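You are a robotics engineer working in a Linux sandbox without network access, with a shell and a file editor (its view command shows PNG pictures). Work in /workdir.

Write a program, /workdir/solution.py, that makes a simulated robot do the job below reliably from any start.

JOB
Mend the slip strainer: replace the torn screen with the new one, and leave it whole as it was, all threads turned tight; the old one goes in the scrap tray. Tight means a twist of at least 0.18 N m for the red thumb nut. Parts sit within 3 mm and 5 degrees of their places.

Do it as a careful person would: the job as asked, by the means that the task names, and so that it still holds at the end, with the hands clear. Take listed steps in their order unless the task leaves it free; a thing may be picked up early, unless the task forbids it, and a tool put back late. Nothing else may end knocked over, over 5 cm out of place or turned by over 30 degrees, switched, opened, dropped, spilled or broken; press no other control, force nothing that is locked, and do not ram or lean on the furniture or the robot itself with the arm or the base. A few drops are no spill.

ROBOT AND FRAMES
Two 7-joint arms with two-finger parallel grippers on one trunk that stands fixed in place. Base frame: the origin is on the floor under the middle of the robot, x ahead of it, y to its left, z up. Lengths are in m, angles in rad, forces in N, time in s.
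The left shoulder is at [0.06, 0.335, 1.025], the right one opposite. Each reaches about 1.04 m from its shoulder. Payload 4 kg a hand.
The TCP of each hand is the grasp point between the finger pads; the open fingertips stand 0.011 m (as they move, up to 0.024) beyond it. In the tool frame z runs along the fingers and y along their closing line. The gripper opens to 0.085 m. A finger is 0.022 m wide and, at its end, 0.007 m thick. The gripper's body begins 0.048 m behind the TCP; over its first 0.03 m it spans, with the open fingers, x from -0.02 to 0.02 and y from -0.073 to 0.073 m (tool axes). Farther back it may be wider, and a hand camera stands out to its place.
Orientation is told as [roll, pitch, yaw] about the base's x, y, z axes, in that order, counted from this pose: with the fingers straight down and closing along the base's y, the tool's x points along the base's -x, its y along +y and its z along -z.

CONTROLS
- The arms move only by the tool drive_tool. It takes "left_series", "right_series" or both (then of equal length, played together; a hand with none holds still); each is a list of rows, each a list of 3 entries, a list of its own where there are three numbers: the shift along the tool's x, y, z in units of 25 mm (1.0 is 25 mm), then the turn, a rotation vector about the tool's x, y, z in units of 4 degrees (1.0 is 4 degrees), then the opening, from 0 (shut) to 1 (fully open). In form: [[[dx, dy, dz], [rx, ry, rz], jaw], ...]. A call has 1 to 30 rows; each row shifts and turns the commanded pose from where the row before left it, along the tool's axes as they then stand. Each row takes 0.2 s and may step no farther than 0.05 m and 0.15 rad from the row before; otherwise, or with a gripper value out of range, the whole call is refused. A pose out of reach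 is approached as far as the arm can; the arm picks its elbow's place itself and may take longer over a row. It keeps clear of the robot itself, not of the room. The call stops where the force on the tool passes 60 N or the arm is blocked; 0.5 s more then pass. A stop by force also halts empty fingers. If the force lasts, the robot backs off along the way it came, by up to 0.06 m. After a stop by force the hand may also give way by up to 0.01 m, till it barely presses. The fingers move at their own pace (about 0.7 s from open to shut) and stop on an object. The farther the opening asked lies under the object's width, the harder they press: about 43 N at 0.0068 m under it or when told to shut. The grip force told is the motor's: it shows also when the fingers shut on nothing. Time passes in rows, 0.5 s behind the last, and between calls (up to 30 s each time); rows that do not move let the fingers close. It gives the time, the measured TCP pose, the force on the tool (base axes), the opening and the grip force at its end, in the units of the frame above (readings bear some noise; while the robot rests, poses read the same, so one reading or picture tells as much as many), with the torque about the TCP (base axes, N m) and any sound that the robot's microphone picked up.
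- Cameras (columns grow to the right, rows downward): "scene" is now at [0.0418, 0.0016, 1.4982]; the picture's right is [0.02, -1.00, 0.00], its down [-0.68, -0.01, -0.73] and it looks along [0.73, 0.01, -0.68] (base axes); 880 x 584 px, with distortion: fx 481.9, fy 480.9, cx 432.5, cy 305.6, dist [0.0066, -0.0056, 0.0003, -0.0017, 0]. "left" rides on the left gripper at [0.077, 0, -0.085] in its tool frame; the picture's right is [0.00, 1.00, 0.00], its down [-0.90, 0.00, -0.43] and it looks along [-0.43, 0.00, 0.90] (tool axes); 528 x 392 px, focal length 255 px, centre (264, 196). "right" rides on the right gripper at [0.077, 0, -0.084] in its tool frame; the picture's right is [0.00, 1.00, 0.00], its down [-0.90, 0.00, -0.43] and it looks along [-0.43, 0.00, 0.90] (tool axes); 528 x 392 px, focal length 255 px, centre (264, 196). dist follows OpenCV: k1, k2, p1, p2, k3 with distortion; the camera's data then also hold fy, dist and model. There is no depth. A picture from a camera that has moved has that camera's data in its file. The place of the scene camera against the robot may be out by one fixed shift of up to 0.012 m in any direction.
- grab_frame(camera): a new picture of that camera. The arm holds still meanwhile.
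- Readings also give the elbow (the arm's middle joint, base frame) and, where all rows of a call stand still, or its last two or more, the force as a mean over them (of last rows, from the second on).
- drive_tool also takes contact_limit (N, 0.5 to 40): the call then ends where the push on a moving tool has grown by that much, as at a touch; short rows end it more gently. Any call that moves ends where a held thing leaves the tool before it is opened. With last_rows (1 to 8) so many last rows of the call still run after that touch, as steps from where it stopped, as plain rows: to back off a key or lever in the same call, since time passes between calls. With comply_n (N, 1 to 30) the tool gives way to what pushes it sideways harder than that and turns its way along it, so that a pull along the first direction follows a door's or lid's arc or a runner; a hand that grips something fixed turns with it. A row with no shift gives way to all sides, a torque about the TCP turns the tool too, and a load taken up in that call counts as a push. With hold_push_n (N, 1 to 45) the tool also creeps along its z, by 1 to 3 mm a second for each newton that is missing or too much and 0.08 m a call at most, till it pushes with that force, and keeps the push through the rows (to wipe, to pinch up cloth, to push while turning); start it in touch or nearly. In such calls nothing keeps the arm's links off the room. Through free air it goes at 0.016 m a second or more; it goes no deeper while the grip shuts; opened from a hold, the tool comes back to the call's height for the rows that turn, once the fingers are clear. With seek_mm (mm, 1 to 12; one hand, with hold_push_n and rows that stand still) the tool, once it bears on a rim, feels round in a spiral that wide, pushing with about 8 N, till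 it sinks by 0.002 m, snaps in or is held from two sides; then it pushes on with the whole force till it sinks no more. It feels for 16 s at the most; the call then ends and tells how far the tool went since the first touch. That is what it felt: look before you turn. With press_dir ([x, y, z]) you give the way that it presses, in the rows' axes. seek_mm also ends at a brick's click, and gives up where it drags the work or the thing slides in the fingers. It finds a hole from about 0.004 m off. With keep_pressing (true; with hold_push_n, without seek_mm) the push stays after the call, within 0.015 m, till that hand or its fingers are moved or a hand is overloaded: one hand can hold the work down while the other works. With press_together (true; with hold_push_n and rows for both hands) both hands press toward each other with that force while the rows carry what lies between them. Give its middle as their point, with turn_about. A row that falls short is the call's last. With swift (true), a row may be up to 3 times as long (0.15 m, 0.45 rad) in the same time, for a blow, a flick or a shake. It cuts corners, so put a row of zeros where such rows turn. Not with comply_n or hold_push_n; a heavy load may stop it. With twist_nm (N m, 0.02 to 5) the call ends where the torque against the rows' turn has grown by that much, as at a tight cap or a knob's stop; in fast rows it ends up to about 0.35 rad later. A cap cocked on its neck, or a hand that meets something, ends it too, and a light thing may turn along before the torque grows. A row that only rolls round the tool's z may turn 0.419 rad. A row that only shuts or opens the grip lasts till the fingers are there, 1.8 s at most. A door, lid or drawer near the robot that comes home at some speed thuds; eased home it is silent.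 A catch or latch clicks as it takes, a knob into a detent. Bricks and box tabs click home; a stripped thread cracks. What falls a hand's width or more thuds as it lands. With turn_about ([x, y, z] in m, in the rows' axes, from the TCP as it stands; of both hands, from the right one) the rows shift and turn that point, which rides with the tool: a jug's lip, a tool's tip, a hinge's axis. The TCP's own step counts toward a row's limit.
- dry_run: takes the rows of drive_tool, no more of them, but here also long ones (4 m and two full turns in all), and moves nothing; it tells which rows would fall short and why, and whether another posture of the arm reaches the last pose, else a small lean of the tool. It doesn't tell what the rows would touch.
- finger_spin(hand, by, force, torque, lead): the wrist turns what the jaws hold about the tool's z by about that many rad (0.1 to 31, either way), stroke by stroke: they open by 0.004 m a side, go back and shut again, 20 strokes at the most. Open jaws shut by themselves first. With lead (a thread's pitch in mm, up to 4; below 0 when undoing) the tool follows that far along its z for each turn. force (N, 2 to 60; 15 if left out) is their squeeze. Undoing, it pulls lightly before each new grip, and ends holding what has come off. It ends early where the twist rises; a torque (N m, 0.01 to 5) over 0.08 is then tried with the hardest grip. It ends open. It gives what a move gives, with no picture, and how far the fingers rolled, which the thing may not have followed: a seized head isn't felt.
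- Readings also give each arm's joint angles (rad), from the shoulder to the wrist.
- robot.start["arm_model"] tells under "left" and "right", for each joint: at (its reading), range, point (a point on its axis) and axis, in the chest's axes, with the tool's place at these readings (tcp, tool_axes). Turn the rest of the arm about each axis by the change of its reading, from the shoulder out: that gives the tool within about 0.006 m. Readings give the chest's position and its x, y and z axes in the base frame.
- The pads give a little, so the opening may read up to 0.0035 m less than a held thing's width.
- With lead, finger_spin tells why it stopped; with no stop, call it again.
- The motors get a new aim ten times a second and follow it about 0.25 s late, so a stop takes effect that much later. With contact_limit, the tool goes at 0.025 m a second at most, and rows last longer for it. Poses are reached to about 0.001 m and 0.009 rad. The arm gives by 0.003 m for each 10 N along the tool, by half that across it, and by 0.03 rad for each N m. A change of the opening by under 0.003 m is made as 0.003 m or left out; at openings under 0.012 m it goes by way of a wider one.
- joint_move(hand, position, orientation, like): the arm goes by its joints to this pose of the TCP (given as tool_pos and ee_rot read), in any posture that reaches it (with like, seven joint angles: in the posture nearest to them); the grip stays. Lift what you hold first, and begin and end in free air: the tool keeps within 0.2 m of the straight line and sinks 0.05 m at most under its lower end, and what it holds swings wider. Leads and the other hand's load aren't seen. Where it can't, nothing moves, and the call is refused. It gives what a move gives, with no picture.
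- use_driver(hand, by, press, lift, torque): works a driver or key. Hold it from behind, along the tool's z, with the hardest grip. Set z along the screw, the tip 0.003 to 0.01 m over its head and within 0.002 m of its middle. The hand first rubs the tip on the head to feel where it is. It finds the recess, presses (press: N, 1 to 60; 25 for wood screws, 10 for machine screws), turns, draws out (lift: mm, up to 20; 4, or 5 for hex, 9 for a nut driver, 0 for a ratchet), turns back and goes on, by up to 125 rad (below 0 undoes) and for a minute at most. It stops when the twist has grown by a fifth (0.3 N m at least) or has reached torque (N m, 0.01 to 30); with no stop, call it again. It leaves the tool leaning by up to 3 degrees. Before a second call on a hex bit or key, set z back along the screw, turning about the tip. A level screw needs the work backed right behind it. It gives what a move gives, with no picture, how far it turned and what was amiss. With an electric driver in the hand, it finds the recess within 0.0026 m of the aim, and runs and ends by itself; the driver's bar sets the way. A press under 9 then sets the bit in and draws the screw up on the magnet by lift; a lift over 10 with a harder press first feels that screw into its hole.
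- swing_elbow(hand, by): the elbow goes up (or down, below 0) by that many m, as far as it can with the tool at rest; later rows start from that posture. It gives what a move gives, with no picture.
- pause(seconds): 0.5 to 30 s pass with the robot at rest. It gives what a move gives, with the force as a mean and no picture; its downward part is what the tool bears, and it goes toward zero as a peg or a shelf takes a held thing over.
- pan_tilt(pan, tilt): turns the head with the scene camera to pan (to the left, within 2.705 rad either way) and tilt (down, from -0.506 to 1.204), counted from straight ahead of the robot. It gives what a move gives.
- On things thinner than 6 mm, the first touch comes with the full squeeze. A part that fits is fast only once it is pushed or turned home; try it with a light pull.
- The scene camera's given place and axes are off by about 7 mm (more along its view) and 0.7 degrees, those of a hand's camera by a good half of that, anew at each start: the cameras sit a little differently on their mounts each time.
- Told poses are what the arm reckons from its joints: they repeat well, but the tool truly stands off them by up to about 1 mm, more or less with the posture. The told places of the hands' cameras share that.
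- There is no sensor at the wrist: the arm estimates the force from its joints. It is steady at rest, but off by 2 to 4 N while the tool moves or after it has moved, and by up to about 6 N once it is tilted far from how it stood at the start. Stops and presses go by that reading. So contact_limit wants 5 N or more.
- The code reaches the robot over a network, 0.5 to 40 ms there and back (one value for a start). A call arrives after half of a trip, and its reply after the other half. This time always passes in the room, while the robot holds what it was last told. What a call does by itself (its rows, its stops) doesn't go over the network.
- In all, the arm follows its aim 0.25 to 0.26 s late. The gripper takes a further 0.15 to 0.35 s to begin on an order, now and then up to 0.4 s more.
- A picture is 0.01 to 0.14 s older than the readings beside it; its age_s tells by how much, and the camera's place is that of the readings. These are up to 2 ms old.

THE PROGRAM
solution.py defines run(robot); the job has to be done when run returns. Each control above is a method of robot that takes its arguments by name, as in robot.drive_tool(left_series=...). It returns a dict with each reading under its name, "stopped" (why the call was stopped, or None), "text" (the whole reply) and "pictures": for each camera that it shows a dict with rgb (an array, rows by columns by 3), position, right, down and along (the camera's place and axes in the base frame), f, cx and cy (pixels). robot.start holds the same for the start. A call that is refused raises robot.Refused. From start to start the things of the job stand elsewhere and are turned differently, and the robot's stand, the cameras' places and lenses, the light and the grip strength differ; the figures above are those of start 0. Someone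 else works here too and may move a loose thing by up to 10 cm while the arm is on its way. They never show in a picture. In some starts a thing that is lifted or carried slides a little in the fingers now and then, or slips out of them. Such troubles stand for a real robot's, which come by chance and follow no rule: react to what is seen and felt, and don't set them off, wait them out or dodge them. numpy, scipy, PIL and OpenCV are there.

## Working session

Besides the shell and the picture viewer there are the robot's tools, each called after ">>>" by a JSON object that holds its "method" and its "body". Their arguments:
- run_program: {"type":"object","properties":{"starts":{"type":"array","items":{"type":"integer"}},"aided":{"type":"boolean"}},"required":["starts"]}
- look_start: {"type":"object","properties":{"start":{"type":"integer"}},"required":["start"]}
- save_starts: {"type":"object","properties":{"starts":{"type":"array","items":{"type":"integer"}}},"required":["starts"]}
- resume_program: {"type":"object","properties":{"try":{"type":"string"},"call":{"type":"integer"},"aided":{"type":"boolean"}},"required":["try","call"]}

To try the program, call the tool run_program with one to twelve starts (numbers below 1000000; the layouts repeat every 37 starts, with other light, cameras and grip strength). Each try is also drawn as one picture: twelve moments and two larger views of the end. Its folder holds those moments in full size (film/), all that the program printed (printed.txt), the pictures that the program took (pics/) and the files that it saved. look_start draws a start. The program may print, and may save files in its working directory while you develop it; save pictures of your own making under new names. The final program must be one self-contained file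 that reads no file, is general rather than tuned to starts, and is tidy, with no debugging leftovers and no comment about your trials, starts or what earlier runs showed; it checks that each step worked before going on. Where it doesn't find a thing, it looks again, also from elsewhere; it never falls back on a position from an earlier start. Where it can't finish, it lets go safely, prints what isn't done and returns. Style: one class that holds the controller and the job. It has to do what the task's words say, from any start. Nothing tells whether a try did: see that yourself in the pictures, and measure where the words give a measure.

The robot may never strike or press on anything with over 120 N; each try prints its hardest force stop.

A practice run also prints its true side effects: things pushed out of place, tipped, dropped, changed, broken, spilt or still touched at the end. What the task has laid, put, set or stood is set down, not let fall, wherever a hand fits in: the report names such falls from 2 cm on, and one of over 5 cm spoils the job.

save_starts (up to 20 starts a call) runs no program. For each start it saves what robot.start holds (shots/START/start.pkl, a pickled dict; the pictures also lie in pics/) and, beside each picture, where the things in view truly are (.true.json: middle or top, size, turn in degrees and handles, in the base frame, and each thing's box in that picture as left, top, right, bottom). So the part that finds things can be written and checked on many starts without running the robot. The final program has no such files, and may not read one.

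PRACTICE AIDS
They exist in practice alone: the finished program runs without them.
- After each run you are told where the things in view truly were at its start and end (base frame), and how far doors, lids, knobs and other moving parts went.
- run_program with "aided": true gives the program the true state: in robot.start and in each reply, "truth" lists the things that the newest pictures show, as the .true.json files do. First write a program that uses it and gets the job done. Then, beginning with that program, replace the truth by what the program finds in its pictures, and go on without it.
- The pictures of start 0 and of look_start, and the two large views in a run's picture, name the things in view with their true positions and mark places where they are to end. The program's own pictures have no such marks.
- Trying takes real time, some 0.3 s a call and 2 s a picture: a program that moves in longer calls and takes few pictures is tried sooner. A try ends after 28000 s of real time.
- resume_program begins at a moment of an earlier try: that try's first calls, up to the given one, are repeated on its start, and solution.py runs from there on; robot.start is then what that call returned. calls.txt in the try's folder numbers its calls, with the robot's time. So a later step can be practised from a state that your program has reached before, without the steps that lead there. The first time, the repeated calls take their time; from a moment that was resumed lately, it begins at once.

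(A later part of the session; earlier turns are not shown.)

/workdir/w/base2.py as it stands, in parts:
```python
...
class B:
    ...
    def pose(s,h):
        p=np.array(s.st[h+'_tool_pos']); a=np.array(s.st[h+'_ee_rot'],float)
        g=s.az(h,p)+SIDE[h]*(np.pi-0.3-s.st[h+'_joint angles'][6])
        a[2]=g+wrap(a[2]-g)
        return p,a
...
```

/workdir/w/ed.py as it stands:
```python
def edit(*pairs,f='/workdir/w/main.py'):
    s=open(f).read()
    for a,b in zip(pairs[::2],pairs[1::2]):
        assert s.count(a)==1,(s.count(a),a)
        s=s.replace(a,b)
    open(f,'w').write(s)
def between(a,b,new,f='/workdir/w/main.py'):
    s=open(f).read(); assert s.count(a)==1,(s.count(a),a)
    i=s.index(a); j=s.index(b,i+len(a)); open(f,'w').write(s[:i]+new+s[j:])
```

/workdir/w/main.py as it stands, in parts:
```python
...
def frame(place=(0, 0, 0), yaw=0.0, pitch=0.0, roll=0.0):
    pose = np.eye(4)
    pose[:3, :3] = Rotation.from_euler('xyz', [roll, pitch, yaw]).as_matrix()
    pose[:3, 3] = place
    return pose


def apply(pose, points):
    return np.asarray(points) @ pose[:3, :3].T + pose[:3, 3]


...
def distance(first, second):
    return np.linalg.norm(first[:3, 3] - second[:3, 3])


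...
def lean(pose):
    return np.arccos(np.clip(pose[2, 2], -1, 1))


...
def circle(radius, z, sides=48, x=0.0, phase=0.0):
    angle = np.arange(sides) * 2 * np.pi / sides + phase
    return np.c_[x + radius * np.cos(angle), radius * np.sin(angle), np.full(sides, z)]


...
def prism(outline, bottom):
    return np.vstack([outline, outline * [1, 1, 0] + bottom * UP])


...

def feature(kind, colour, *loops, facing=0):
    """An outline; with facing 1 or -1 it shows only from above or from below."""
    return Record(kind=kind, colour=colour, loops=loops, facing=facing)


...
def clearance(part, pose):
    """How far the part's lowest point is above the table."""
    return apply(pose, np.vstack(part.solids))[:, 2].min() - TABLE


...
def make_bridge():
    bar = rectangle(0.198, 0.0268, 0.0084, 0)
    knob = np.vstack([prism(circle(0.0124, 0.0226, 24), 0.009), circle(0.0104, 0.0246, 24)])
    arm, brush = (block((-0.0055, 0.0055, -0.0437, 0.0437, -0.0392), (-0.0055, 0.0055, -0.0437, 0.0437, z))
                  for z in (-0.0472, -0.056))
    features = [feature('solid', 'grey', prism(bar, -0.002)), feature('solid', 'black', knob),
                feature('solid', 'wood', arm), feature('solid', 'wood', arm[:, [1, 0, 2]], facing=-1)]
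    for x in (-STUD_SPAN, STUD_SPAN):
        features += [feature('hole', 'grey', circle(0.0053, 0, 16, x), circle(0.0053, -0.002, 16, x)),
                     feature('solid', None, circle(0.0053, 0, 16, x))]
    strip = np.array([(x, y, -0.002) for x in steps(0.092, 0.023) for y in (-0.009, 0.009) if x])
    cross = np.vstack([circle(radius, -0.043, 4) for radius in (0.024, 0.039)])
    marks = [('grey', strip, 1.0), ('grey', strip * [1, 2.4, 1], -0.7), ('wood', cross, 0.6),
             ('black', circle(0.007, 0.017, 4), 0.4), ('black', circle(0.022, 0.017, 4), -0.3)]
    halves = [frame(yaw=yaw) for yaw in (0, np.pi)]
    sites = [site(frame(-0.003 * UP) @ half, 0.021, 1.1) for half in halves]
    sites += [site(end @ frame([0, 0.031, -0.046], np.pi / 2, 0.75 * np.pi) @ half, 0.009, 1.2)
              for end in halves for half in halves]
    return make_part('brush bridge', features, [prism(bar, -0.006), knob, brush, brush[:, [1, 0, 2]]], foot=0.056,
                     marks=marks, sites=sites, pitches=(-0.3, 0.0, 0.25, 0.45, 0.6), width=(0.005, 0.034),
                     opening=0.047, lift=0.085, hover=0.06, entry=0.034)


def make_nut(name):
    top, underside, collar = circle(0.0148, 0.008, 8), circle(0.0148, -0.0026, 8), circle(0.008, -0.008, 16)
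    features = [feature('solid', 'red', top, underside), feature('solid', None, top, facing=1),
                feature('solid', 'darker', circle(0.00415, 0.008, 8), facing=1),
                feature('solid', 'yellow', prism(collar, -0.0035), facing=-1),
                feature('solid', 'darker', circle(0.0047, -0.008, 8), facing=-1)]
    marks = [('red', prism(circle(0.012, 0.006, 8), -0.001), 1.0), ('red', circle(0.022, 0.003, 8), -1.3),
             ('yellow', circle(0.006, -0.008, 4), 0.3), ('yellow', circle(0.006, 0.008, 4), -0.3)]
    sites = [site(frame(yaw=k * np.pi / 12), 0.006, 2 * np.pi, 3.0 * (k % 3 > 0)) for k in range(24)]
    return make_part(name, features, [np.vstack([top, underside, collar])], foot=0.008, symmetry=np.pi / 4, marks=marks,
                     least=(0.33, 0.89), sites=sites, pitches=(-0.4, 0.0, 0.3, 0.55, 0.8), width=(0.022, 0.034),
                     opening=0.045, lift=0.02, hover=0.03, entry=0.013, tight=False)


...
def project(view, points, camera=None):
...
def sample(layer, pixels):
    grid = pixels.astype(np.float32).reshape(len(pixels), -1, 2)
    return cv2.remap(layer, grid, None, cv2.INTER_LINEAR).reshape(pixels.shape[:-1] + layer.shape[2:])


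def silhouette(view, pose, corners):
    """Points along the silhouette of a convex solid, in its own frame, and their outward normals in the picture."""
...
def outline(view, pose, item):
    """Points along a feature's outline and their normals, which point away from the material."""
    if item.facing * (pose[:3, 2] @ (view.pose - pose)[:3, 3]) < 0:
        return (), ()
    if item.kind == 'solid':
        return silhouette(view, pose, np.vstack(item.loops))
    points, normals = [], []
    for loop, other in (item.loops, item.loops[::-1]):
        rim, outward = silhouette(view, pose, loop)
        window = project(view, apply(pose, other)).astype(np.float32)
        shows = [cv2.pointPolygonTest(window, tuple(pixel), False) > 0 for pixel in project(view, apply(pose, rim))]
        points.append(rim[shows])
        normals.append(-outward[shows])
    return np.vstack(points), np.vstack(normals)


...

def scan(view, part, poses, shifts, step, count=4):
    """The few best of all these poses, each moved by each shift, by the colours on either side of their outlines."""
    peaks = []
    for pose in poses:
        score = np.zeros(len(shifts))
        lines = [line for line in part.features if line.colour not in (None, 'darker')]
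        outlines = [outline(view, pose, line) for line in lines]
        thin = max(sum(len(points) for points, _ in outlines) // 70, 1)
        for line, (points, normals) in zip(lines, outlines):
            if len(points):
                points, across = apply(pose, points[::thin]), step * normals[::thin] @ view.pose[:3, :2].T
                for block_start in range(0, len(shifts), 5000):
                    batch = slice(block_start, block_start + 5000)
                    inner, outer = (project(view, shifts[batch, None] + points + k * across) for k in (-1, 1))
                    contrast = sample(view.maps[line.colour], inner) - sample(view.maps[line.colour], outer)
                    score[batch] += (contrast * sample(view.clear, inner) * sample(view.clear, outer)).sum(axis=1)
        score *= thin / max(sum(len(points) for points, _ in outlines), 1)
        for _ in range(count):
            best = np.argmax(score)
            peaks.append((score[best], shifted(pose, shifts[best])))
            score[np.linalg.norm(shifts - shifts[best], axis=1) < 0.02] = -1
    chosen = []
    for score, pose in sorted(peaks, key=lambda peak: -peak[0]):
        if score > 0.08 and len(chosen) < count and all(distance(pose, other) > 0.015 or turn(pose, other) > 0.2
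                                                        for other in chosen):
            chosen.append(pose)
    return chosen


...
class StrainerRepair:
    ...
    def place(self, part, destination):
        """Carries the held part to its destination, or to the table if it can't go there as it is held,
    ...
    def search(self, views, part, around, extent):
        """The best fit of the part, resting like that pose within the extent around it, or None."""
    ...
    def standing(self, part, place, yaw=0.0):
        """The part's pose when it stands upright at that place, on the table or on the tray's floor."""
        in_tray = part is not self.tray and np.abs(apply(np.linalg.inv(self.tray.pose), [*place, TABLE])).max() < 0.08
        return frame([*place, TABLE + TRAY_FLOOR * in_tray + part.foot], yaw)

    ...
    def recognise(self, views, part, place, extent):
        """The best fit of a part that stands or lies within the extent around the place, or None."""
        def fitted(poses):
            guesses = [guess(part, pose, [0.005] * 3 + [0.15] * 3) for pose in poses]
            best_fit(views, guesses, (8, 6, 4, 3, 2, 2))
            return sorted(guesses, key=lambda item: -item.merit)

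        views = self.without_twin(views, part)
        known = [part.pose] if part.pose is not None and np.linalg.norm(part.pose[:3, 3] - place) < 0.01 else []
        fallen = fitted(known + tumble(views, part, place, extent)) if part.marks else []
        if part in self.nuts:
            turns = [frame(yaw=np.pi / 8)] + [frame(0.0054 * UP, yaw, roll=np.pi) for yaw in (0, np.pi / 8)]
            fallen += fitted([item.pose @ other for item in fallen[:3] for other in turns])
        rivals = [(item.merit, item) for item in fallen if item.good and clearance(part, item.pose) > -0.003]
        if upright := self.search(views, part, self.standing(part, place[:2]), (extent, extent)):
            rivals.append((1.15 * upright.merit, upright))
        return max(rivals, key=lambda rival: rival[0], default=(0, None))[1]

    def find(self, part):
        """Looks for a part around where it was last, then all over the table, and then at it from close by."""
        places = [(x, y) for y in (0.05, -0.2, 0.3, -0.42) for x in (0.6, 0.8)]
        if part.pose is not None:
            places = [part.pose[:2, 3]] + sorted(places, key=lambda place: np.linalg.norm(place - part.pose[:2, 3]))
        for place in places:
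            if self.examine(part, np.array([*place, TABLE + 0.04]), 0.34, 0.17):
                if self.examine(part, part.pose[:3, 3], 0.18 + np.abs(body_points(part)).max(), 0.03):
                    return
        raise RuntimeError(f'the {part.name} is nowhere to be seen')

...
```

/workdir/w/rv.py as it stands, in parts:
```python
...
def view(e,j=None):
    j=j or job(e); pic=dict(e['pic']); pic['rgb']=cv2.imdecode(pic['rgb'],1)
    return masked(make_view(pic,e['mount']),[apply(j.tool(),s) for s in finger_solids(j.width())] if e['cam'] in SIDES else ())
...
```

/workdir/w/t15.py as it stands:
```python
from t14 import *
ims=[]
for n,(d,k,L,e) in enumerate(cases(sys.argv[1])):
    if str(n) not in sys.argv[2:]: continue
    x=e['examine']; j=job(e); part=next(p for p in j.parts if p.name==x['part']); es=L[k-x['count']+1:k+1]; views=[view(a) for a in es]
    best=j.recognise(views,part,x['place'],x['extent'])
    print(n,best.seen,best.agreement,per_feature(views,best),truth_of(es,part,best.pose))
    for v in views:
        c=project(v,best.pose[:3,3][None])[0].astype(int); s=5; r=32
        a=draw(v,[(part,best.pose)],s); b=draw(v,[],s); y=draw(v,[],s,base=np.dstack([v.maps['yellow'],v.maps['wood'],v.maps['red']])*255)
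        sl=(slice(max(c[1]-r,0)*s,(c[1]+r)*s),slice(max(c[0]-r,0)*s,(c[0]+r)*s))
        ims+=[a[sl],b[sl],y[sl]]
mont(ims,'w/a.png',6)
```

```bash
cd /workdir/w && python3 - <<'EOF'
from ed import *
edit('''def feature(kind, colour, *loops, facing=0):
    """An outline; with facing 1 or -1 it shows only from above or from below."""
    return Record(kind=kind, colour=colour, loops=loops, facing=facing)
''','''def feature(kind, colour, *loops, facing=0, fallen=None):
    """An outline. With facing 1 or -1 it shows only from the part's top or from its underside; fallen is the shape
    that it has when the part does not stand upright."""
    return Record(kind=kind, colour=colour, loops=loops, facing=facing, fallen=fallen)
''',
'''    if item.kind == 'solid':
        return silhouette(view, pose, np.vstack(item.loops))
''','''    if item.kind == 'solid':
        return silhouette(view, pose, np.vstack(item.loops) if item.fallen is None or lean(pose) < 0.6 else item.fallen)
''',
"feature('solid', 'grey', prism(bar, -0.002)),","feature('solid', 'grey', prism(bar, -0.002), fallen=prism(bar, -0.006)),",
''',
             ('yellow', circle(0.006, -0.008, 4), 0.3), ('yellow', circle(0.006, 0.008, 4), -0.3)]''',''',
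             ('yellow', circle(0.006, -0.008, 4), 0.3)]''',
'''        rivals = [(item.merit, item) for item in fallen if item.good and clearance(part, item.pose) > -0.003]
        if upright := self.search(views, part, self.standing(part, place[:2]), (extent, extent)):
            rivals.append((1.15 * upright.merit, upright))
        return max(rivals, key=lambda rival: rival[0], default=(0, None))[1]
''','''        rivals = [(item.merit, item) for item in fallen if item.good and clearance(part, item.pose) > -0.006]
        for roll in (0, np.pi) if part in self.nuts else (0,):
            if level := self.search(views, part, self.standing(part, place[:2]) @ frame(roll=roll), (extent, extent)):
                rivals.append((1.15 * level.merit, level))
        best = max(rivals, key=lambda rival: rival[0], default=(0, None))[1]
        return best if best and best.seen > 1.6 * part.least[0] else None
''',
"for y in (0.05, -0.2, 0.3, -0.42) for","for y in (0.05, -0.2, 0.3, -0.42, 0.52) for")
EOF
cd /workdir; (time python3 w/t14.py '020_*') > w/o1.txt 2>&1; wc -l w/o1.txt; grep -v none w/o1.txt | cut -c1-130
```

```text
198 w/o1.txt
0 020_start1002 35 brush  0.17 seen 0.38 agr 0.75 lean 82 | err 1.4 tilt 82 | 0.27 0.61 0.46 0.25 0.00 0.58 
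1 020_start1002 38 brush  0.03 seen 0.41 agr 0.78 lean 81 | err 5.5 tilt 82 | 0.50 0.56 0.13 0.13 0.00 0.49 
2 020_start1002 74 torn s 0.17 seen 0.94 agr 1.00 lean 0 | err 1.1 tilt 0 | 0.98 0.80 1.00 0.97
3 020_start1002 77 torn s 0.03 seen 0.89 agr 1.00 lean 0 | err 1.1 tilt 0 | 0.96 0.67 0.99 0.89
4 020_start1002 104 brush  0.17 seen 0.62 agr 0.95 lean 1 | err 1.8 tilt 0 | 0.79 0.75 0.32 - 0.00 0.67 0.0
5 020_start1002 107 brush  0.03 seen 0.63 agr 0.97 lean 0 | err 1.6 tilt 0 | 0.78 0.81 0.36 - 0.00 0.76 0.0
6 020_start1002 139 first  0.17 seen 0.81 agr 0.99 lean 180 | err 0.7 tilt 180 | 0.87 - - 0.54 1.00
7 020_start1002 142 first  0.03 seen 0.83 agr 1.00 lean 180 | err 0.6 tilt 180 | 0.80 - - 0.80 0.98
28 020_start1026 48 second 0.17 seen 0.89 agr 1.00 lean 0 | err 0.7 tilt 0 | 0.77 0.96 1.00 - -
29 020_start1026 51 second 0.03 seen 0.92 agr 1.00 lean 0 | err 0.8 tilt 0 | 0.84 0.98 1.00 - -
30 020_start1026 58 brush  0.17 seen 0.80 agr 0.99 lean 0 | err 0.5 tilt 0 | 0.88 0.82 0.48 - 0.96 0.99 0.8
31 020_start1026 61 brush  0.03 seen 0.81 agr 0.99 lean 0 | err 0.3 tilt 0 | 0.88 0.84 0.52 - 0.97 0.96 0.9
42 020_start1027 36 brush  0.17 seen 0.25 agr 0.73 lean 89 | err 3.1 tilt 83 | 0.40 0.08 0.19 0.13 0.00 0.13 
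53 020_start1028 20 first  0.03 seen 0.70 agr 1.00 lean 0 | err 4.1 tilt 159 | 0.72 0.82 0.27 - -
54 020_start1028 28 second 0.17 seen 0.95 agr 1.00 lean 0 | err 0.8 tilt 0 | 0.93 0.96 1.00 - -
55 020_start1028 31 second 0.03 seen 0.84 agr 1.00 lean 0 | err 1.0 tilt 0 | 0.71 0.94 1.00 - -
56 020_start1028 45 first  0.17 seen 0.85 agr 0.99 lean 180 | err 0.7 tilt 180 | 0.69 - - 1.00 1.00
57 020_start1028 48 first  0.17 seen 0.68 agr 0.99 lean 0 | err 0.7 tilt 180 | 0.45 0.77 0.96 - -
58 020_start1028 51 first  0.03 seen 0.86 agr 1.00 lean 180 | err 1.2 tilt 180 | 0.84 - - 0.86 0.94
59 020_start1029 16 first  0.17 seen 0.77 agr 0.99 lean 91 | err 1.8 tilt 90 | 0.91 1.00 0.32 0.70 0.39
60 020_start1029 19 first  0.03 seen 0.72 agr 1.00 lean 87 | err 6.0 tilt 90 | 0.77 0.85 0.24 - -
62 020_start1029 40 brush  0.17 seen 0.38 agr 0.86 lean 111 | err 1.3 tilt 110 | 0.37 0.52 0.29 0.45 0.00 0.43 
63 020_start1029 43 brush  0.17 seen 0.36 agr 0.86 lean 113 | err 1.3 tilt 110 | 0.39 0.28 0.36 0.35 0.39 0.65 
64 020_start1029 46 brush  0.17 seen 0.39 agr 0.82 lean 104 | err 6.7 tilt 110 | 0.48 0.36 0.16 0.09 0.44 0.60 
65 020_start1029 49 brush  0.17 seen 0.41 agr 0.79 lean 103 | err 9.6 tilt 110 | 0.49 0.38 0.17 0.31 0.30 0.74 
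91 020_start1031 64 brush  0.17 seen 0.80 agr 0.99 lean 7 | err 0.5 tilt 7 | 0.85 0.79 0.54 - 0.91 0.98 0.9
92 020_start1031 67 brush  0.03 seen 0.83 agr 0.99 lean 7 | err 0.6 tilt 7 | 0.91 0.81 0.56 - 1.00 0.92 0.8
156 020_start1032 19 first  0.03 seen 0.74 agr 1.00 lean 0 | err 5.2 tilt 157 | 0.83 0.78 0.29 - -
157 020_start1032 37 brush  0.17 seen 0.63 agr 0.97 lean 0 | err 0.6 tilt 0 | 0.77 0.91 0.35 - 0.00 0.74 0.0
158 020_start1032 40 brush  0.03 seen 0.67 agr 0.98 lean 0 | err 0.7 tilt 0 | 0.81 0.96 0.40 - 0.03 0.68 0.0
159 020_start1032 67 torn s 0.17 seen 0.90 agr 1.00 lean 0 | err 0.7 tilt 0 | 0.88 0.90 1.00 0.81
160 020_start1032 70 torn s 0.03 seen 0.88 agr 1.00 lean 0 | err 0.5 tilt 0 | 0.88 0.80 1.00 0.82
161 020_start1032 77 new sc 0.17 seen 0.86 agr 1.00 lean 10 | err 0.8 tilt 10 | 0.91 0.53 0.97 0.93
162 020_start1032 80 new sc 0.03 seen 0.83 agr 1.00 lean 10 | err 0.3 tilt 10 | 0.89 0.48 0.95 0.89
163 020_start1032 96 brush  0.17 seen 0.42 agr 0.79 lean 119 | err 0.8 tilt 117 | 0.43 0.49 0.34 0.51 0.26 0.47 
164 020_start1032 99 brush  0.03 seen 0.46 agr 0.81 lean 119 | err 1.2 tilt 117 | 0.53 0.54 0.34 0.47 0.00 0.40 
165 020_start1032 144 first  0.17 seen 0.89 agr 0.99 lean 180 | err 0.4 tilt 180 | 0.78 - - 1.00 1.00
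166 020_start1032 147 first  0.03 seen 0.82 agr 1.00 lean 180 | err 0.8 tilt 180 | 0.79 - - 0.81 0.91
177 020_start1034 29 second 0.17 seen 0.72 agr 0.98 lean 180 | err 0.4 tilt 180 | 0.65 - - 0.63 1.00
178 020_start1034 32 second 0.03 seen 0.88 agr 0.99 lean 180 | err 1.3 tilt 180 | 0.89 - - 0.81 0.95
179 020_start1034 48 torn s 0.17 seen 0.87 agr 1.00 lean 17 | err 1.0 tilt 17 | 0.89 0.74 0.98 0.84
180 020_start1034 51 torn s 0.03 seen 0.83 agr 1.00 lean 17 | err 1.1 tilt 17 | 0.89 0.54 0.97 0.83
181 020_start1034 68 new sc 0.17 seen 0.86 agr 1.00 lean 5 | err 0.5 tilt 5 | 0.82 0.73 0.95 0.90
182 020_start1034 71 new sc 0.03 seen 0.83 agr 1.00 lean 5 | err 0.6 tilt 5 | 0.78 0.70 0.95 0.87
183 020_start1034 95 second 0.17 seen 0.77 agr 0.98 lean 180 | err 0.3 tilt 180 | 0.57 - - 0.91 1.00
184 020_start1034 98 second 0.17 seen 0.75 agr 0.99 lean 180 | err 0.6 tilt 180 | 0.57 - - 0.85 1.00
192 020_start1035 57 new sc 0.17 seen 0.78 agr 0.98 lean 0 | err 0.7 tilt 0 | 0.58 0.78 0.86 0.89
193 020_start1035 60 new sc 0.03 seen 0.74 agr 0.96 lean 0 | err 0.9 tilt 0 | 0.55 0.69 0.89 0.84

real	7m55.166s
user	8m54.680s
sys	0m7.210s
```

```bash
cd /workdir/w && python3 - <<'EOF'
from ed import *
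edit('''def scan(view, part,''','''def brass_on_top(views, pose):
    """Whether a nut's brass collar shows where, in that pose, its red top would be."""
    ring = apply(pose, circle(0.0062, 0.008, 16))
    return any(sample(view.maps['yellow'] * view.clear, project(view, ring)).mean() > 0.25 for view in views
               if pose[:3, 2] @ (view.pose - pose)[:3, 3] > 0.3 * distance(view.pose, pose))


def scan(view, part,''',
'''        best = max(rivals, key=lambda rival: rival[0], default=(0, None))[1]
        return best if best and best.seen > 1.6 * part.least[0] else None
''','''        return max((rival for rival in rivals if rival[1].seen > 1.6 * part.least[0]
                    and not (part in self.nuts and brass_on_top(views, rival[1].pose))),
                   key=lambda rival: rival[0], default=(0, None))[1]
''')
EOF
cd /workdir; python3 w/t14.py '020_*' 6 7 28 29 53 54 55 56 57 58 59 60 156 165 177 178| cut -c1-130
```

```text
6 020_start1002 139 first  0.17 seen 0.81 agr 0.99 lean 180 | err 0.7 tilt 180 | 0.87 - - 0.54 1.00
7 020_start1002 142 first  0.03 seen 0.83 agr 1.00 lean 180 | err 0.6 tilt 180 | 0.80 - - 0.80 0.98
28 020_start1026 48 second 0.17 seen 0.89 agr 1.00 lean 0 | err 0.7 tilt 0 | 0.77 0.96 1.00 - -
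29 020_start1026 51 second 0.03 seen 0.92 agr 1.00 lean 0 | err 0.8 tilt 0 | 0.84 0.98 1.00 - -
53 020_start1028 20 first  0.03 seen 0.78 agr 1.00 lean 161 | err 1.2 tilt 159 | 0.79 - - 0.71 0.90
54 020_start1028 28 second 0.17 seen 0.95 agr 1.00 lean 0 | err 0.8 tilt 0 | 0.93 0.96 1.00 - -
55 020_start1028 31 second 0.03 seen 0.84 agr 1.00 lean 0 | err 1.0 tilt 0 | 0.71 0.94 1.00 - -
56 020_start1028 45 first  0.17 seen 0.85 agr 0.99 lean 180 | err 0.7 tilt 180 | 0.69 - - 1.00 1.00
57 020_start1028 48 first  0.17 none
58 020_start1028 51 first  0.03 seen 0.86 agr 1.00 lean 180 | err 1.2 tilt 180 | 0.84 - - 0.86 0.94
59 020_start1029 16 first  0.17 seen 0.77 agr 0.99 lean 91 | err 1.8 tilt 90 | 0.91 1.00 0.32 0.70 0.39
60 020_start1029 19 first  0.03 seen 0.72 agr 1.00 lean 87 | err 6.0 tilt 90 | 0.77 0.85 0.24 - -
156 020_start1032 19 first  0.03 seen 0.82 agr 1.00 lean 158 | err 0.9 tilt 157 | 0.87 - - 0.64 0.98
165 020_start1032 144 first  0.17 seen 0.89 agr 0.99 lean 180 | err 0.4 tilt 180 | 0.78 - - 1.00 1.00
177 020_start1034 29 second 0.17 seen 0.72 agr 0.98 lean 180 | err 0.4 tilt 180 | 0.65 - - 0.63 1.00
178 020_start1034 32 second 0.03 seen 0.88 agr 0.99 lean 180 | err 1.3 tilt 180 | 0.89 - - 0.81 0.95
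```

```bash
cd /workdir; python3 w/t15.py '020_start1029' 0 1; grep -n "examine\|plan\|close_in\|!!" runs/020_start1029/log.txt | head -40 | cut -c1-200
```

```text
0 0.7689435 0.99316615 0.91 1.00 0.32 0.70 0.39 (np.float64(1.8293201459826187), 90)
1 0.72274303 0.9955368 0.77 0.85 0.24 - - (np.float64(5.992577502134912), 90)
99:    = plan brush bridge table right lean 0.25 [0.7000 -0.3900 0.7960 y0 l0.0] (0.5s)
104:      !! set_down InterruptedError the first thumb nut slipped out of the fingers
105:    !! place InterruptedError the first thumb nut slipped out of the fingers
106:  !! advance InterruptedError the first thumb nut slipped out of the fingers
108:  > examine first thumb nut
120:  = examine first thumb nut True [0.6336 -0.1558 0.7548 y-82 l90.5] ERR [-1.4, -0.8, 0.8] yaw 4.7 tilt 90 (2.5s)
121:  > examine first thumb nut
136:  = examine first thumb nut True [0.6337 -0.1559 0.7548 y142 l88.8] ERR [-1.3, -0.9, 0.8] yaw 4.3 tilt 90 (2.5s)
192:    = plan brush bridge table right lean 0.25 [0.7000 -0.3900 0.7960 y0 l0.0] (0.4s)
230:    = plan brush bridge table right lean 0.25 [0.7000 -0.3900 0.7960 y0 l0.0] (0.4s)
234:    > close_in brush bridge
256:    = close_in True (0.6s)
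274:      !! set_down InterruptedError the brush bridge slipped out of the fingers
275:    !! place InterruptedError the brush bridge slipped out of the fingers
276:  !! advance InterruptedError the brush bridge slipped out of the fingers
278:  > examine brush bridge
289:  = examine brush bridge False [0.6848 -0.1263 0.8414 y56 l0.1] ERR [52.7, -15.3, 53.4] yaw 44.7 tilt 110 (5.0s)
290:  > examine brush bridge
300:  = examine brush bridge False [0.6848 -0.1263 0.8414 y56 l0.1] ERR [52.7, -15.3, 53.4] yaw 44.7 tilt 110 (5.4s)
301:  > examine brush bridge
311:  = examine brush bridge False [0.6848 -0.1263 0.8414 y56 l0.1] ERR [52.7, -15.3, 53.4] yaw 44.7 tilt 110 (5.4s)
312:  > examine brush bridge
323:  = examine brush bridge False [0.6848 -0.1263 0.8414 y56 l0.1] ERR [52.7, -15.3, 53.4] yaw 44.7 tilt 110 (5.0s)
324:  > examine brush bridge
334:  = examine brush bridge True [0.6275 -0.0962 0.7796 y174 l95.5] ERR [-2.0, 0.1, 8.0] yaw -17.2 tilt 110 (5.1s)
335:  > examine brush bridge
347:  = examine brush bridge False [0.6275 -0.0962 0.7796 y174 l95.5] ERR [-2.0, 0.1, 8.0] yaw -17.2 tilt 110 (3.9s)
348:  > examine brush bridge
359:  = examine brush bridge False [0.6275 -0.0962 0.7796 y174 l95.5] ERR [-2.0, 0.1, 8.0] yaw -17.2 tilt 110 (5.0s)
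360:  > examine brush bridge
371:  = examine brush bridge False [0.6275 -0.0962 0.7796 y174 l95.5] ERR [-2.0, 0.1, 8.0] yaw -17.2 tilt 110 (5.1s)
372:  > examine brush bridge
386:  = examine brush bridge False [0.6275 -0.0962 0.7796 y174 l95.5] ERR [-2.0, 0.1, 8.0] yaw -17.2 tilt 110 (4.9s)
387:  > examine brush bridge
398:  = examine brush bridge False [0.6275 -0.0962 0.7796 y174 l95.5] ERR [-2.0, 0.1, 8.0] yaw -17.2 tilt 110 (4.9s)
399:  !! find RuntimeError the brush bridge is nowhere to be seen
```

View /workdir/w/a.png

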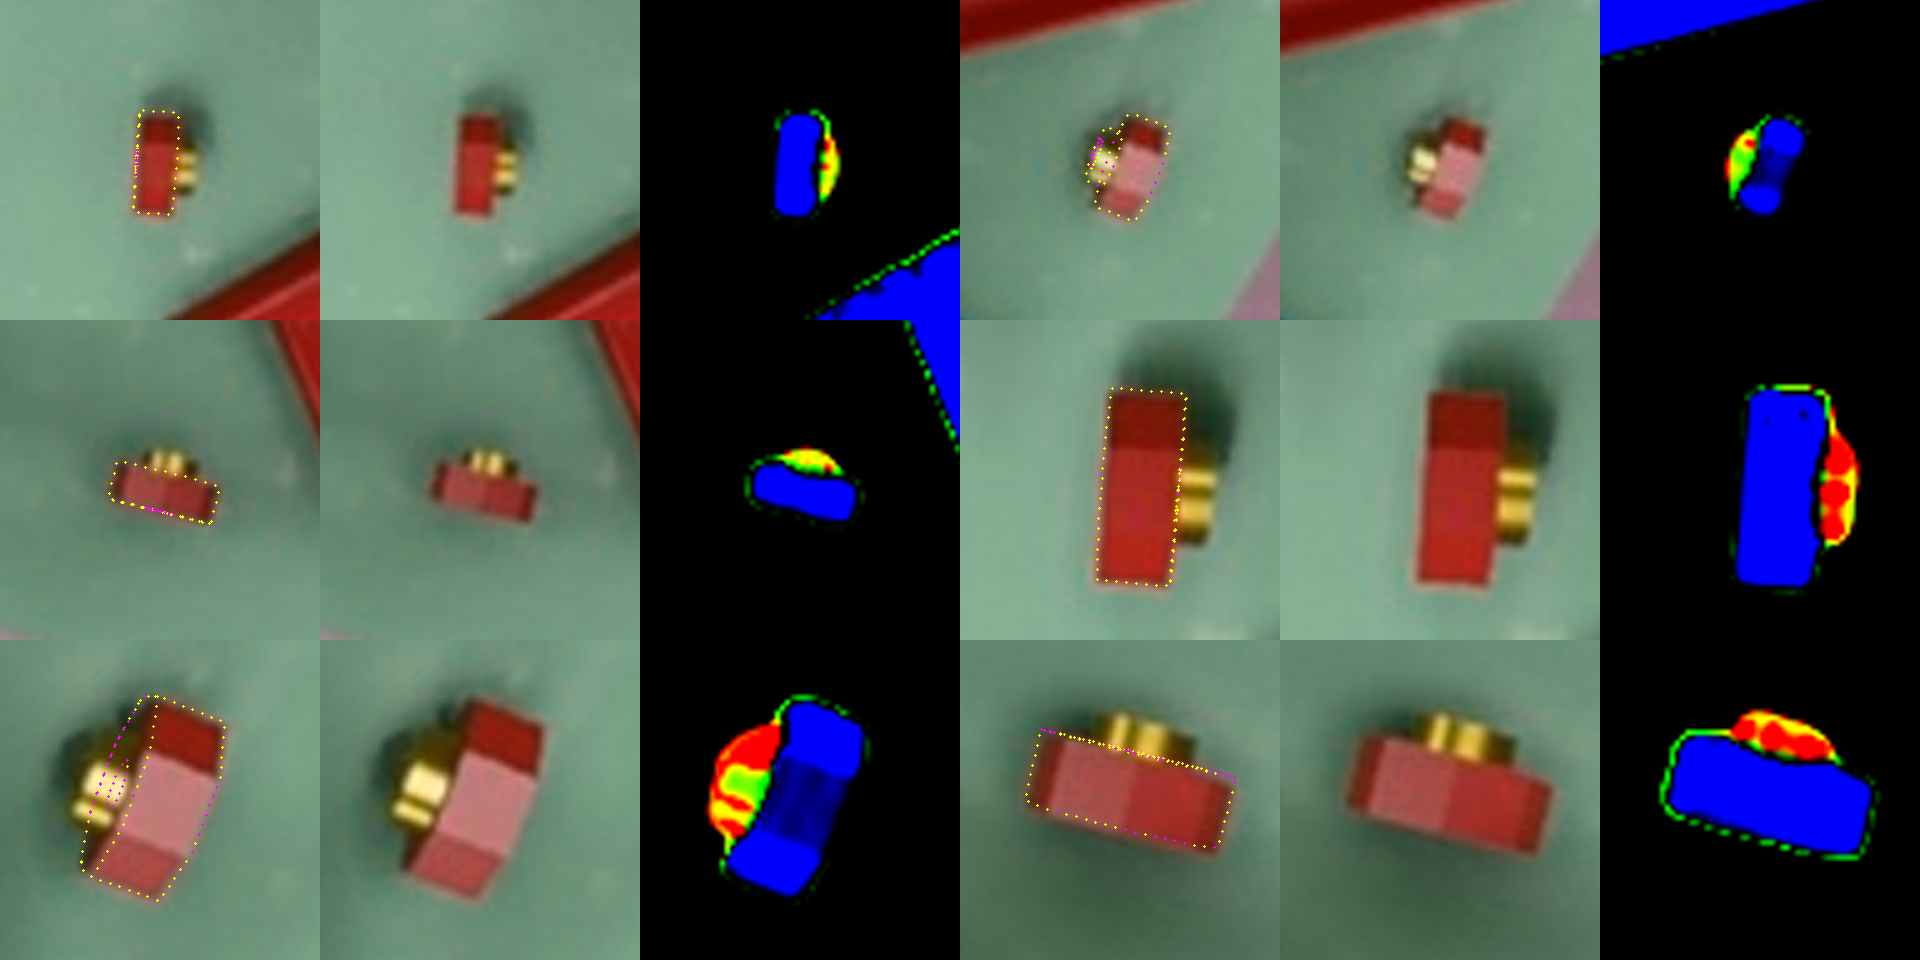

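```bash
cd /workdir/w && python3 - <<'EOF'
from ed import *
edit('''    """Whether a nut's brass collar shows where, in that pose, its red top would be."""
    ring = apply(pose, circle(0.0062, 0.008, 16))
''','''    """Whether a nut's brass collar shows on the side where, in that pose, its top would be."""
    ring = apply(pose, circle(0.006, 0.012, 16))
''','''[:3, 3] > 0.3 * distance(view.pose, pose))''','''[:3, 3] > -0.2 * distance(view.pose, pose))''')
EOF
cd /workdir; python3 w/t14.py '020_*' 6 7 28 29 53 54 55 56 57 58 59 60 156 165 177 178| cut -c1-130;  python3 w/t15.py '020_start1029' 3 5 6;
```

```text
6 020_start1002 139 first  0.17 seen 0.81 agr 0.99 lean 180 | err 0.7 tilt 180 | 0.87 - - 0.54 1.00
7 020_start1002 142 first  0.03 seen 0.83 agr 1.00 lean 180 | err 0.6 tilt 180 | 0.80 - - 0.80 0.98
28 020_start1026 48 second 0.17 seen 0.89 agr 1.00 lean 0 | err 0.7 tilt 0 | 0.77 0.96 1.00 - -
29 020_start1026 51 second 0.03 seen 0.92 agr 1.00 lean 0 | err 0.8 tilt 0 | 0.84 0.98 1.00 - -
53 020_start1028 20 first  0.03 seen 0.78 agr 1.00 lean 161 | err 1.2 tilt 159 | 0.79 - - 0.71 0.90
54 020_start1028 28 second 0.17 seen 0.95 agr 1.00 lean 0 | err 0.8 tilt 0 | 0.93 0.96 1.00 - -
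55 020_start1028 31 second 0.03 seen 0.84 agr 1.00 lean 0 | err 1.0 tilt 0 | 0.71 0.94 1.00 - -
56 020_start1028 45 first  0.17 seen 0.85 agr 0.99 lean 180 | err 0.7 tilt 180 | 0.69 - - 1.00 1.00
57 020_start1028 48 first  0.17 none
58 020_start1028 51 first  0.03 seen 0.86 agr 1.00 lean 180 | err 1.2 tilt 180 | 0.84 - - 0.86 0.94
59 020_start1029 16 first  0.17 seen 0.77 agr 0.99 lean 91 | err 1.8 tilt 90 | 0.91 1.00 0.32 0.70 0.39
60 020_start1029 19 first  0.03 seen 0.68 agr 1.00 lean 91 | err 1.3 tilt 90 | 0.80 0.75 0.25 0.45 0.42
156 020_start1032 19 first  0.03 seen 0.82 agr 1.00 lean 158 | err 0.9 tilt 157 | 0.87 - - 0.64 0.98
165 020_start1032 144 first  0.17 seen 0.89 agr 0.99 lean 180 | err 0.4 tilt 180 | 0.78 - - 1.00 1.00
177 020_start1034 29 second 0.17 seen 0.72 agr 0.98 lean 180 | err 0.4 tilt 180 | 0.65 - - 0.63 1.00
178 020_start1034 32 second 0.03 seen 0.88 agr 0.99 lean 180 | err 1.3 tilt 180 | 0.89 - - 0.81 0.95
3 0.38324416 0.85942465 0.37 0.52 0.29 0.45 0.00 0.43 0.36 0.46 (np.float64(1.3213974176605814), 110)
5 0.39093453 0.8242895 0.48 0.36 0.16 0.09 0.44 0.60 0.50 0.60 (np.float64(6.745901769902277), 110)
6 0.4149305 0.7887138 0.49 0.38 0.17 0.31 0.30 0.74 0.26 0.57 (np.float64(9.565616446716223), 110)
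```

View /workdir/w/a.png

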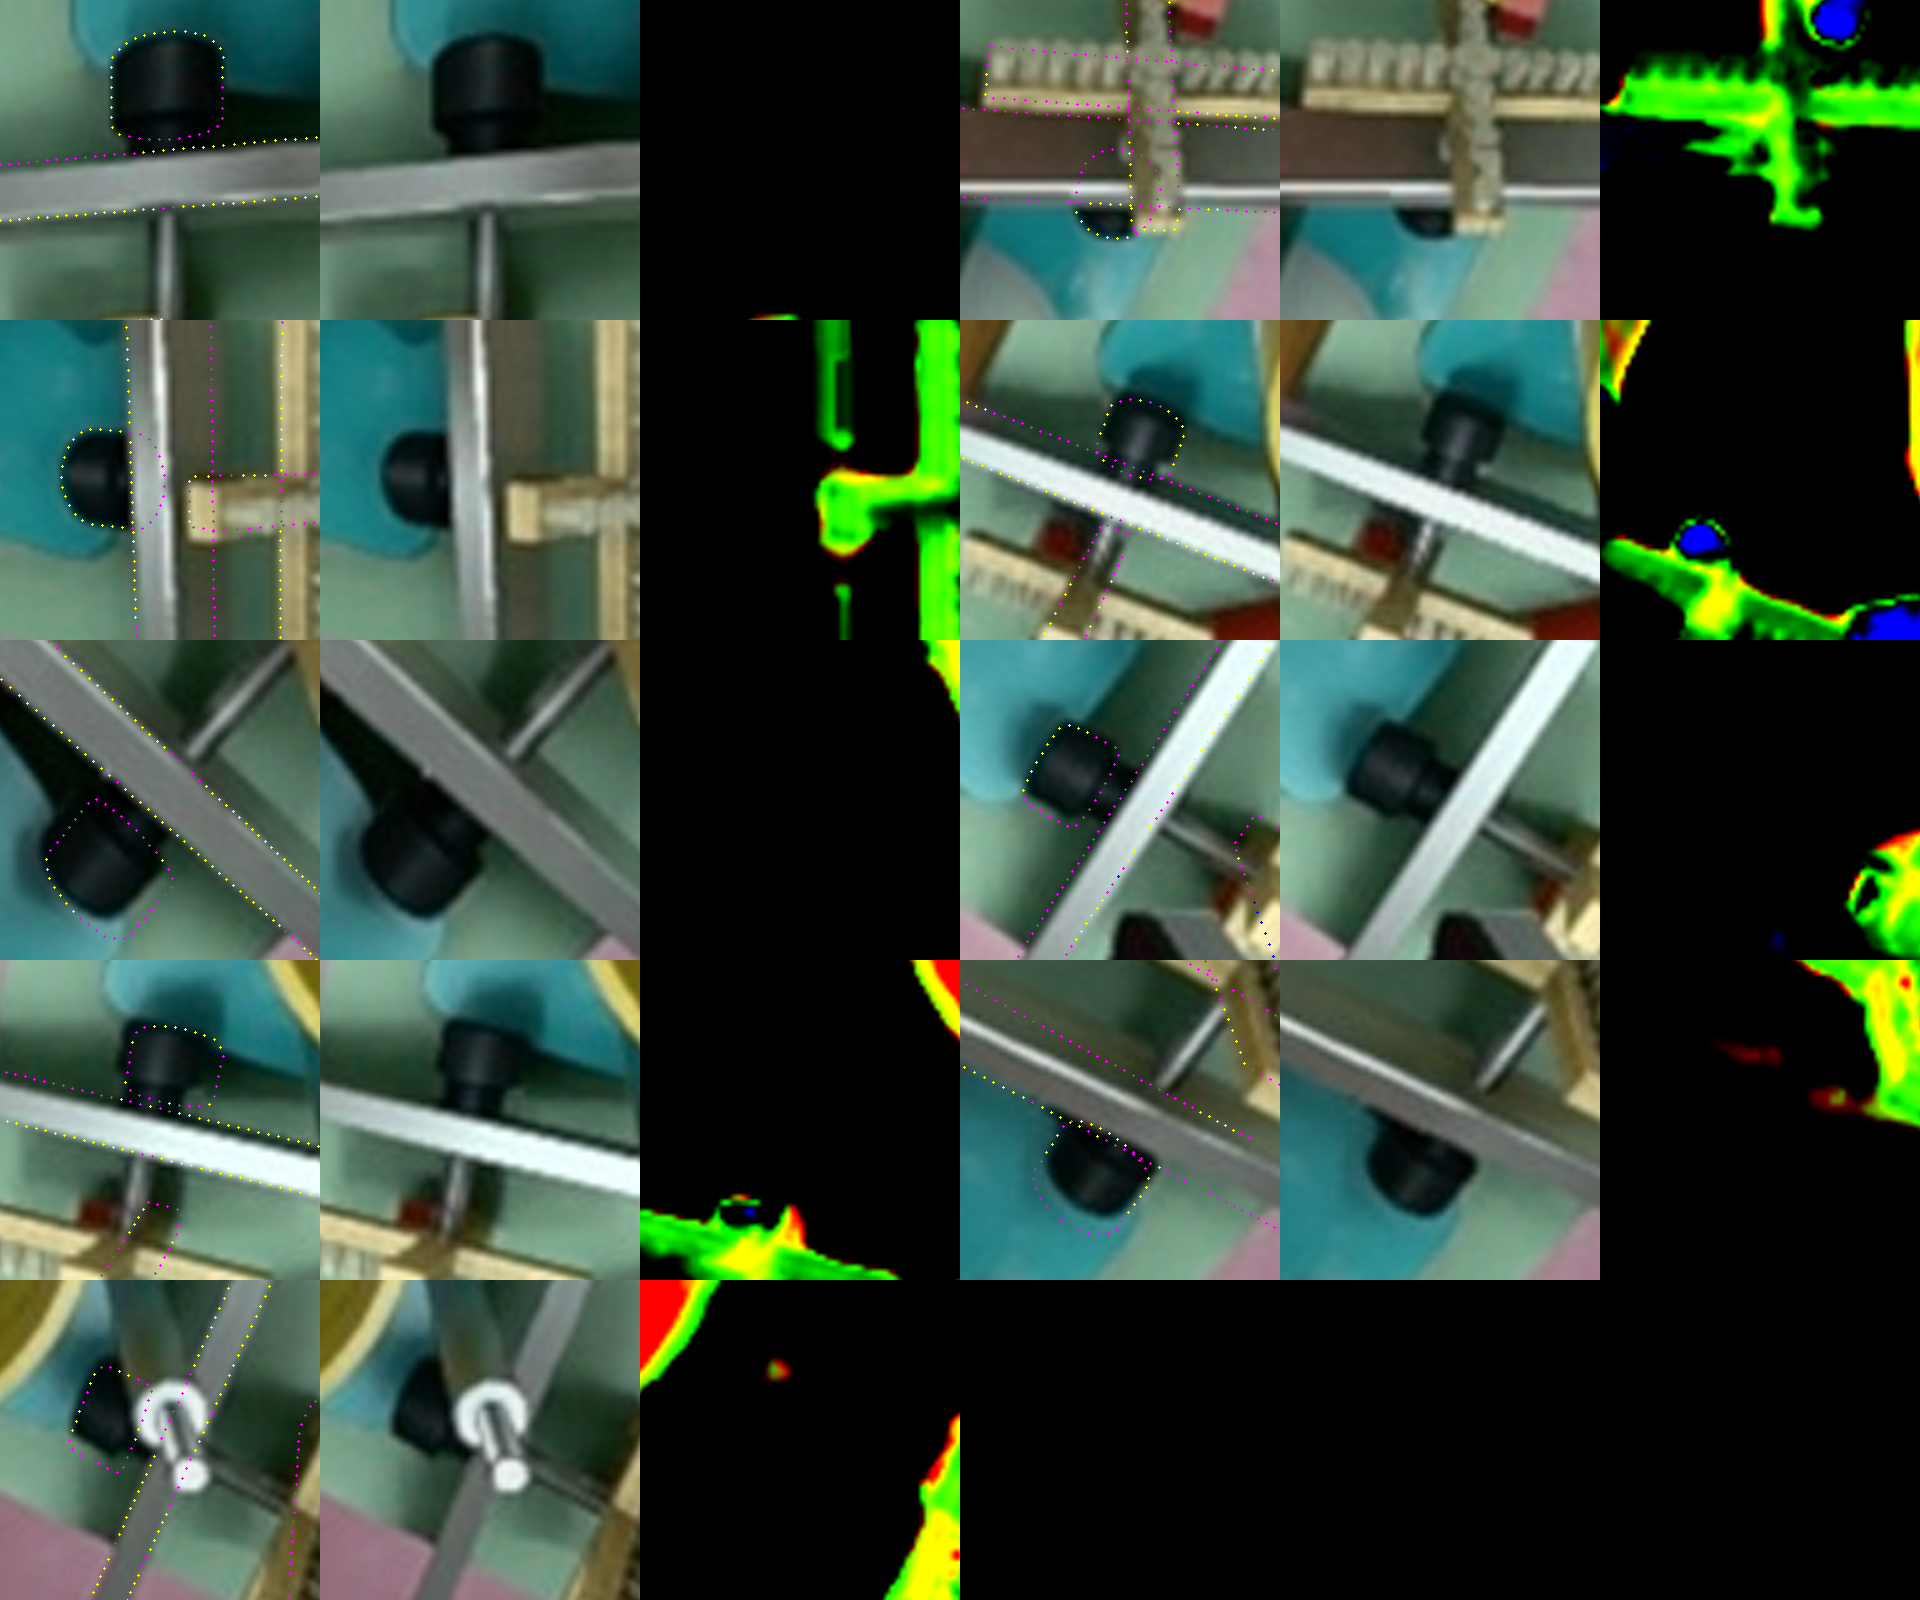

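```bash
cd /workdir; for f in runs/0{0,1}*/log.txt; do if ! grep -q "DROP\|TOSS" $f; then n=$(grep -c "Error the .* slipped" $f); if [ $n -gt 0 ]; then echo "== $f"; grep -B7 -m1 "Error the .* slipped" $f | grep -v "\. fit" | cut -c1-190; fi; fi; done 2>/dev/null | head -120; ls runs | cut -c1-3 | sort | uniq -c | tr '\n' ' '
```

```text
== runs/009_start1003/log.txt
      #109 look right (pic 23)
      = watch_load [0.6241 -0.0574 0.9055 y2 l0.8] ERR [0.1, -0.4, -0.5] yaw 0.1 tilt 1 hold [0.0007 0.     0.018 ] (0.2s)
      = plan brush bridge table left lean 0.00 [0.5600 0.2500 0.7960 y-60 l0.0] (0.3s)
      = choose_goal table 3.5 [0.5200 -0.1500 0.7480 y165 l0.0] (0.5s)
      > set_down second thumb nut table
        #110 drive_ r30  t 598 [ 0.5193 -0.1504  0.9246] [-0.01 -0.01 -3.04] F [ 0. -2. -1.] w 0.0000 j7 -0.21 stopped in row 29 (right hand): the held thing left the tool; the commanded pos
        !! set_down InterruptedError the second thumb nut slipped out of the fingers
== runs/009_start1010/log.txt
      = choose_goal table 3.9 [0.5700 -0.0900 0.7480 y180 l0.0] (0.5s)
      > set_down first thumb nut table
        #57 drive_ r28  t 325 [ 0.5694 -0.09    0.924 ] [ 0.01  0.   -2.84] F [-2.  1. -1.] w 0.0295 j7 -0.11  
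        #58 look right (pic 14)
        = watch_load [0.5699 -0.0897 0.9054 y180 l0.6] ERR [-0.1, 0.3, -0.6] yaw -0.0 tilt 0 hold [ 0.0005 -0.0003  0.0186] (0.2s)
        #59 drive_ r10  t 327 [ 0.5697 -0.0891  0.817 ] [ 0.    0.   -2.84] F [-0.  1.  1.] w 0.0000 j7 -0.10 stopped in row 10 (right hand): the held thing left the tool; the commanded pose
        !! set_down InterruptedError the first thumb nut slipped out of the fingers
== runs/009_start1011/log.txt
    #225 drive_ l9  t 807 [0.6706 0.2202 0.8365] [0.   0.24 2.62] F [-1. -0. -2.] w 0.0253 j7 0.41  
    #226 look left (pic 58)
    = watch_load [0.6784 0.2159 0.7971 y-29 l0.2] ERR [1.3, 0.9, -0.9] yaw -0.1 tilt 0 hold [-0.0009 -0.0003  0.0404] (0.5s)
    = choose_goal seat 0.8 [0.6536 0.0137 0.8680 y-76 l0.0] (0.0s)
    > set_down brush bridge seat
      #227 drive_ l13  t 809 [0.67   0.2198 0.8972] [0.   0.24 2.62] F [ 0. -2. -0.] w 0.0000 j7 0.40 stopped in row 5 (left hand): the held thing left the tool; the commanded pose is now th
      !! set_down InterruptedError the brush bridge slipped out of the fingers
== runs/009_start1012/log.txt
    #134 look left (pic 33)
    = watch_load [0.6288 0.1089 0.9059 y-88 l0.8] ERR [0.7, 1.1, -0.1] yaw 0.5 tilt 0 hold [-0.0002 -0.001  -0.0001] (0.5s)
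    = choose_goal table 5.5 [0.5500 0.4200 0.7960 y-105 l0.0] (0.5s)
    > set_down brush bridge table
      #135 drive_ l5  t 613 [0.6282 0.1084 0.9507] [ 0.01 -0.    1.6 ] F [-1.  1. -1.] w 0.0275 j7 1.04  
      #136 drive_ l15  t 614 [0.5939 0.2413 0.9505] [0.   0.   1.47] F [-1.  1. -1.] w 0.0000 j7 1.33 stopped in row 6 (left hand): the held thing left the tool; the commanded pose is now th
      !! set_down InterruptedError the brush bridge slipped out of the fingers
== runs/016_start1019/log.txt
    = watch_load [0.6706 0.2828 0.9048 y-71 l0.3] ERR [0.6, -1.2, -2.2] yaw 0.2 tilt 1 hold [-0.001  -0.0001  0.0175] (0.2s)
    = plan brush bridge table left lean 0.45 [0.8700 0.2700 0.7960 y15 l0.0] (0.4s)
    = choose_goal table [0.5800 0.3700 0.7480 y180 l0.0] (0.7s)
    > set_down first thumb nut table
      #54 drive_ l18  t 324 [0.5803 0.3704 0.9228] [-0.    0.   -2.81] F [ 1. -2.  1.] w 0.0000 j7 -0.99 stopped in row 18 (left hand): the held thing left the tool; the commanded pose is no
      !! set_down InterruptedError the first thumb nut slipped out of the fingers
      1 003       1 004       1 005      12 006       8 007       6 008      12 009       1 010       3 011       2 012       4 013       3 014       4 015      12 016       1 017       1 018       6 019      12 020 
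```

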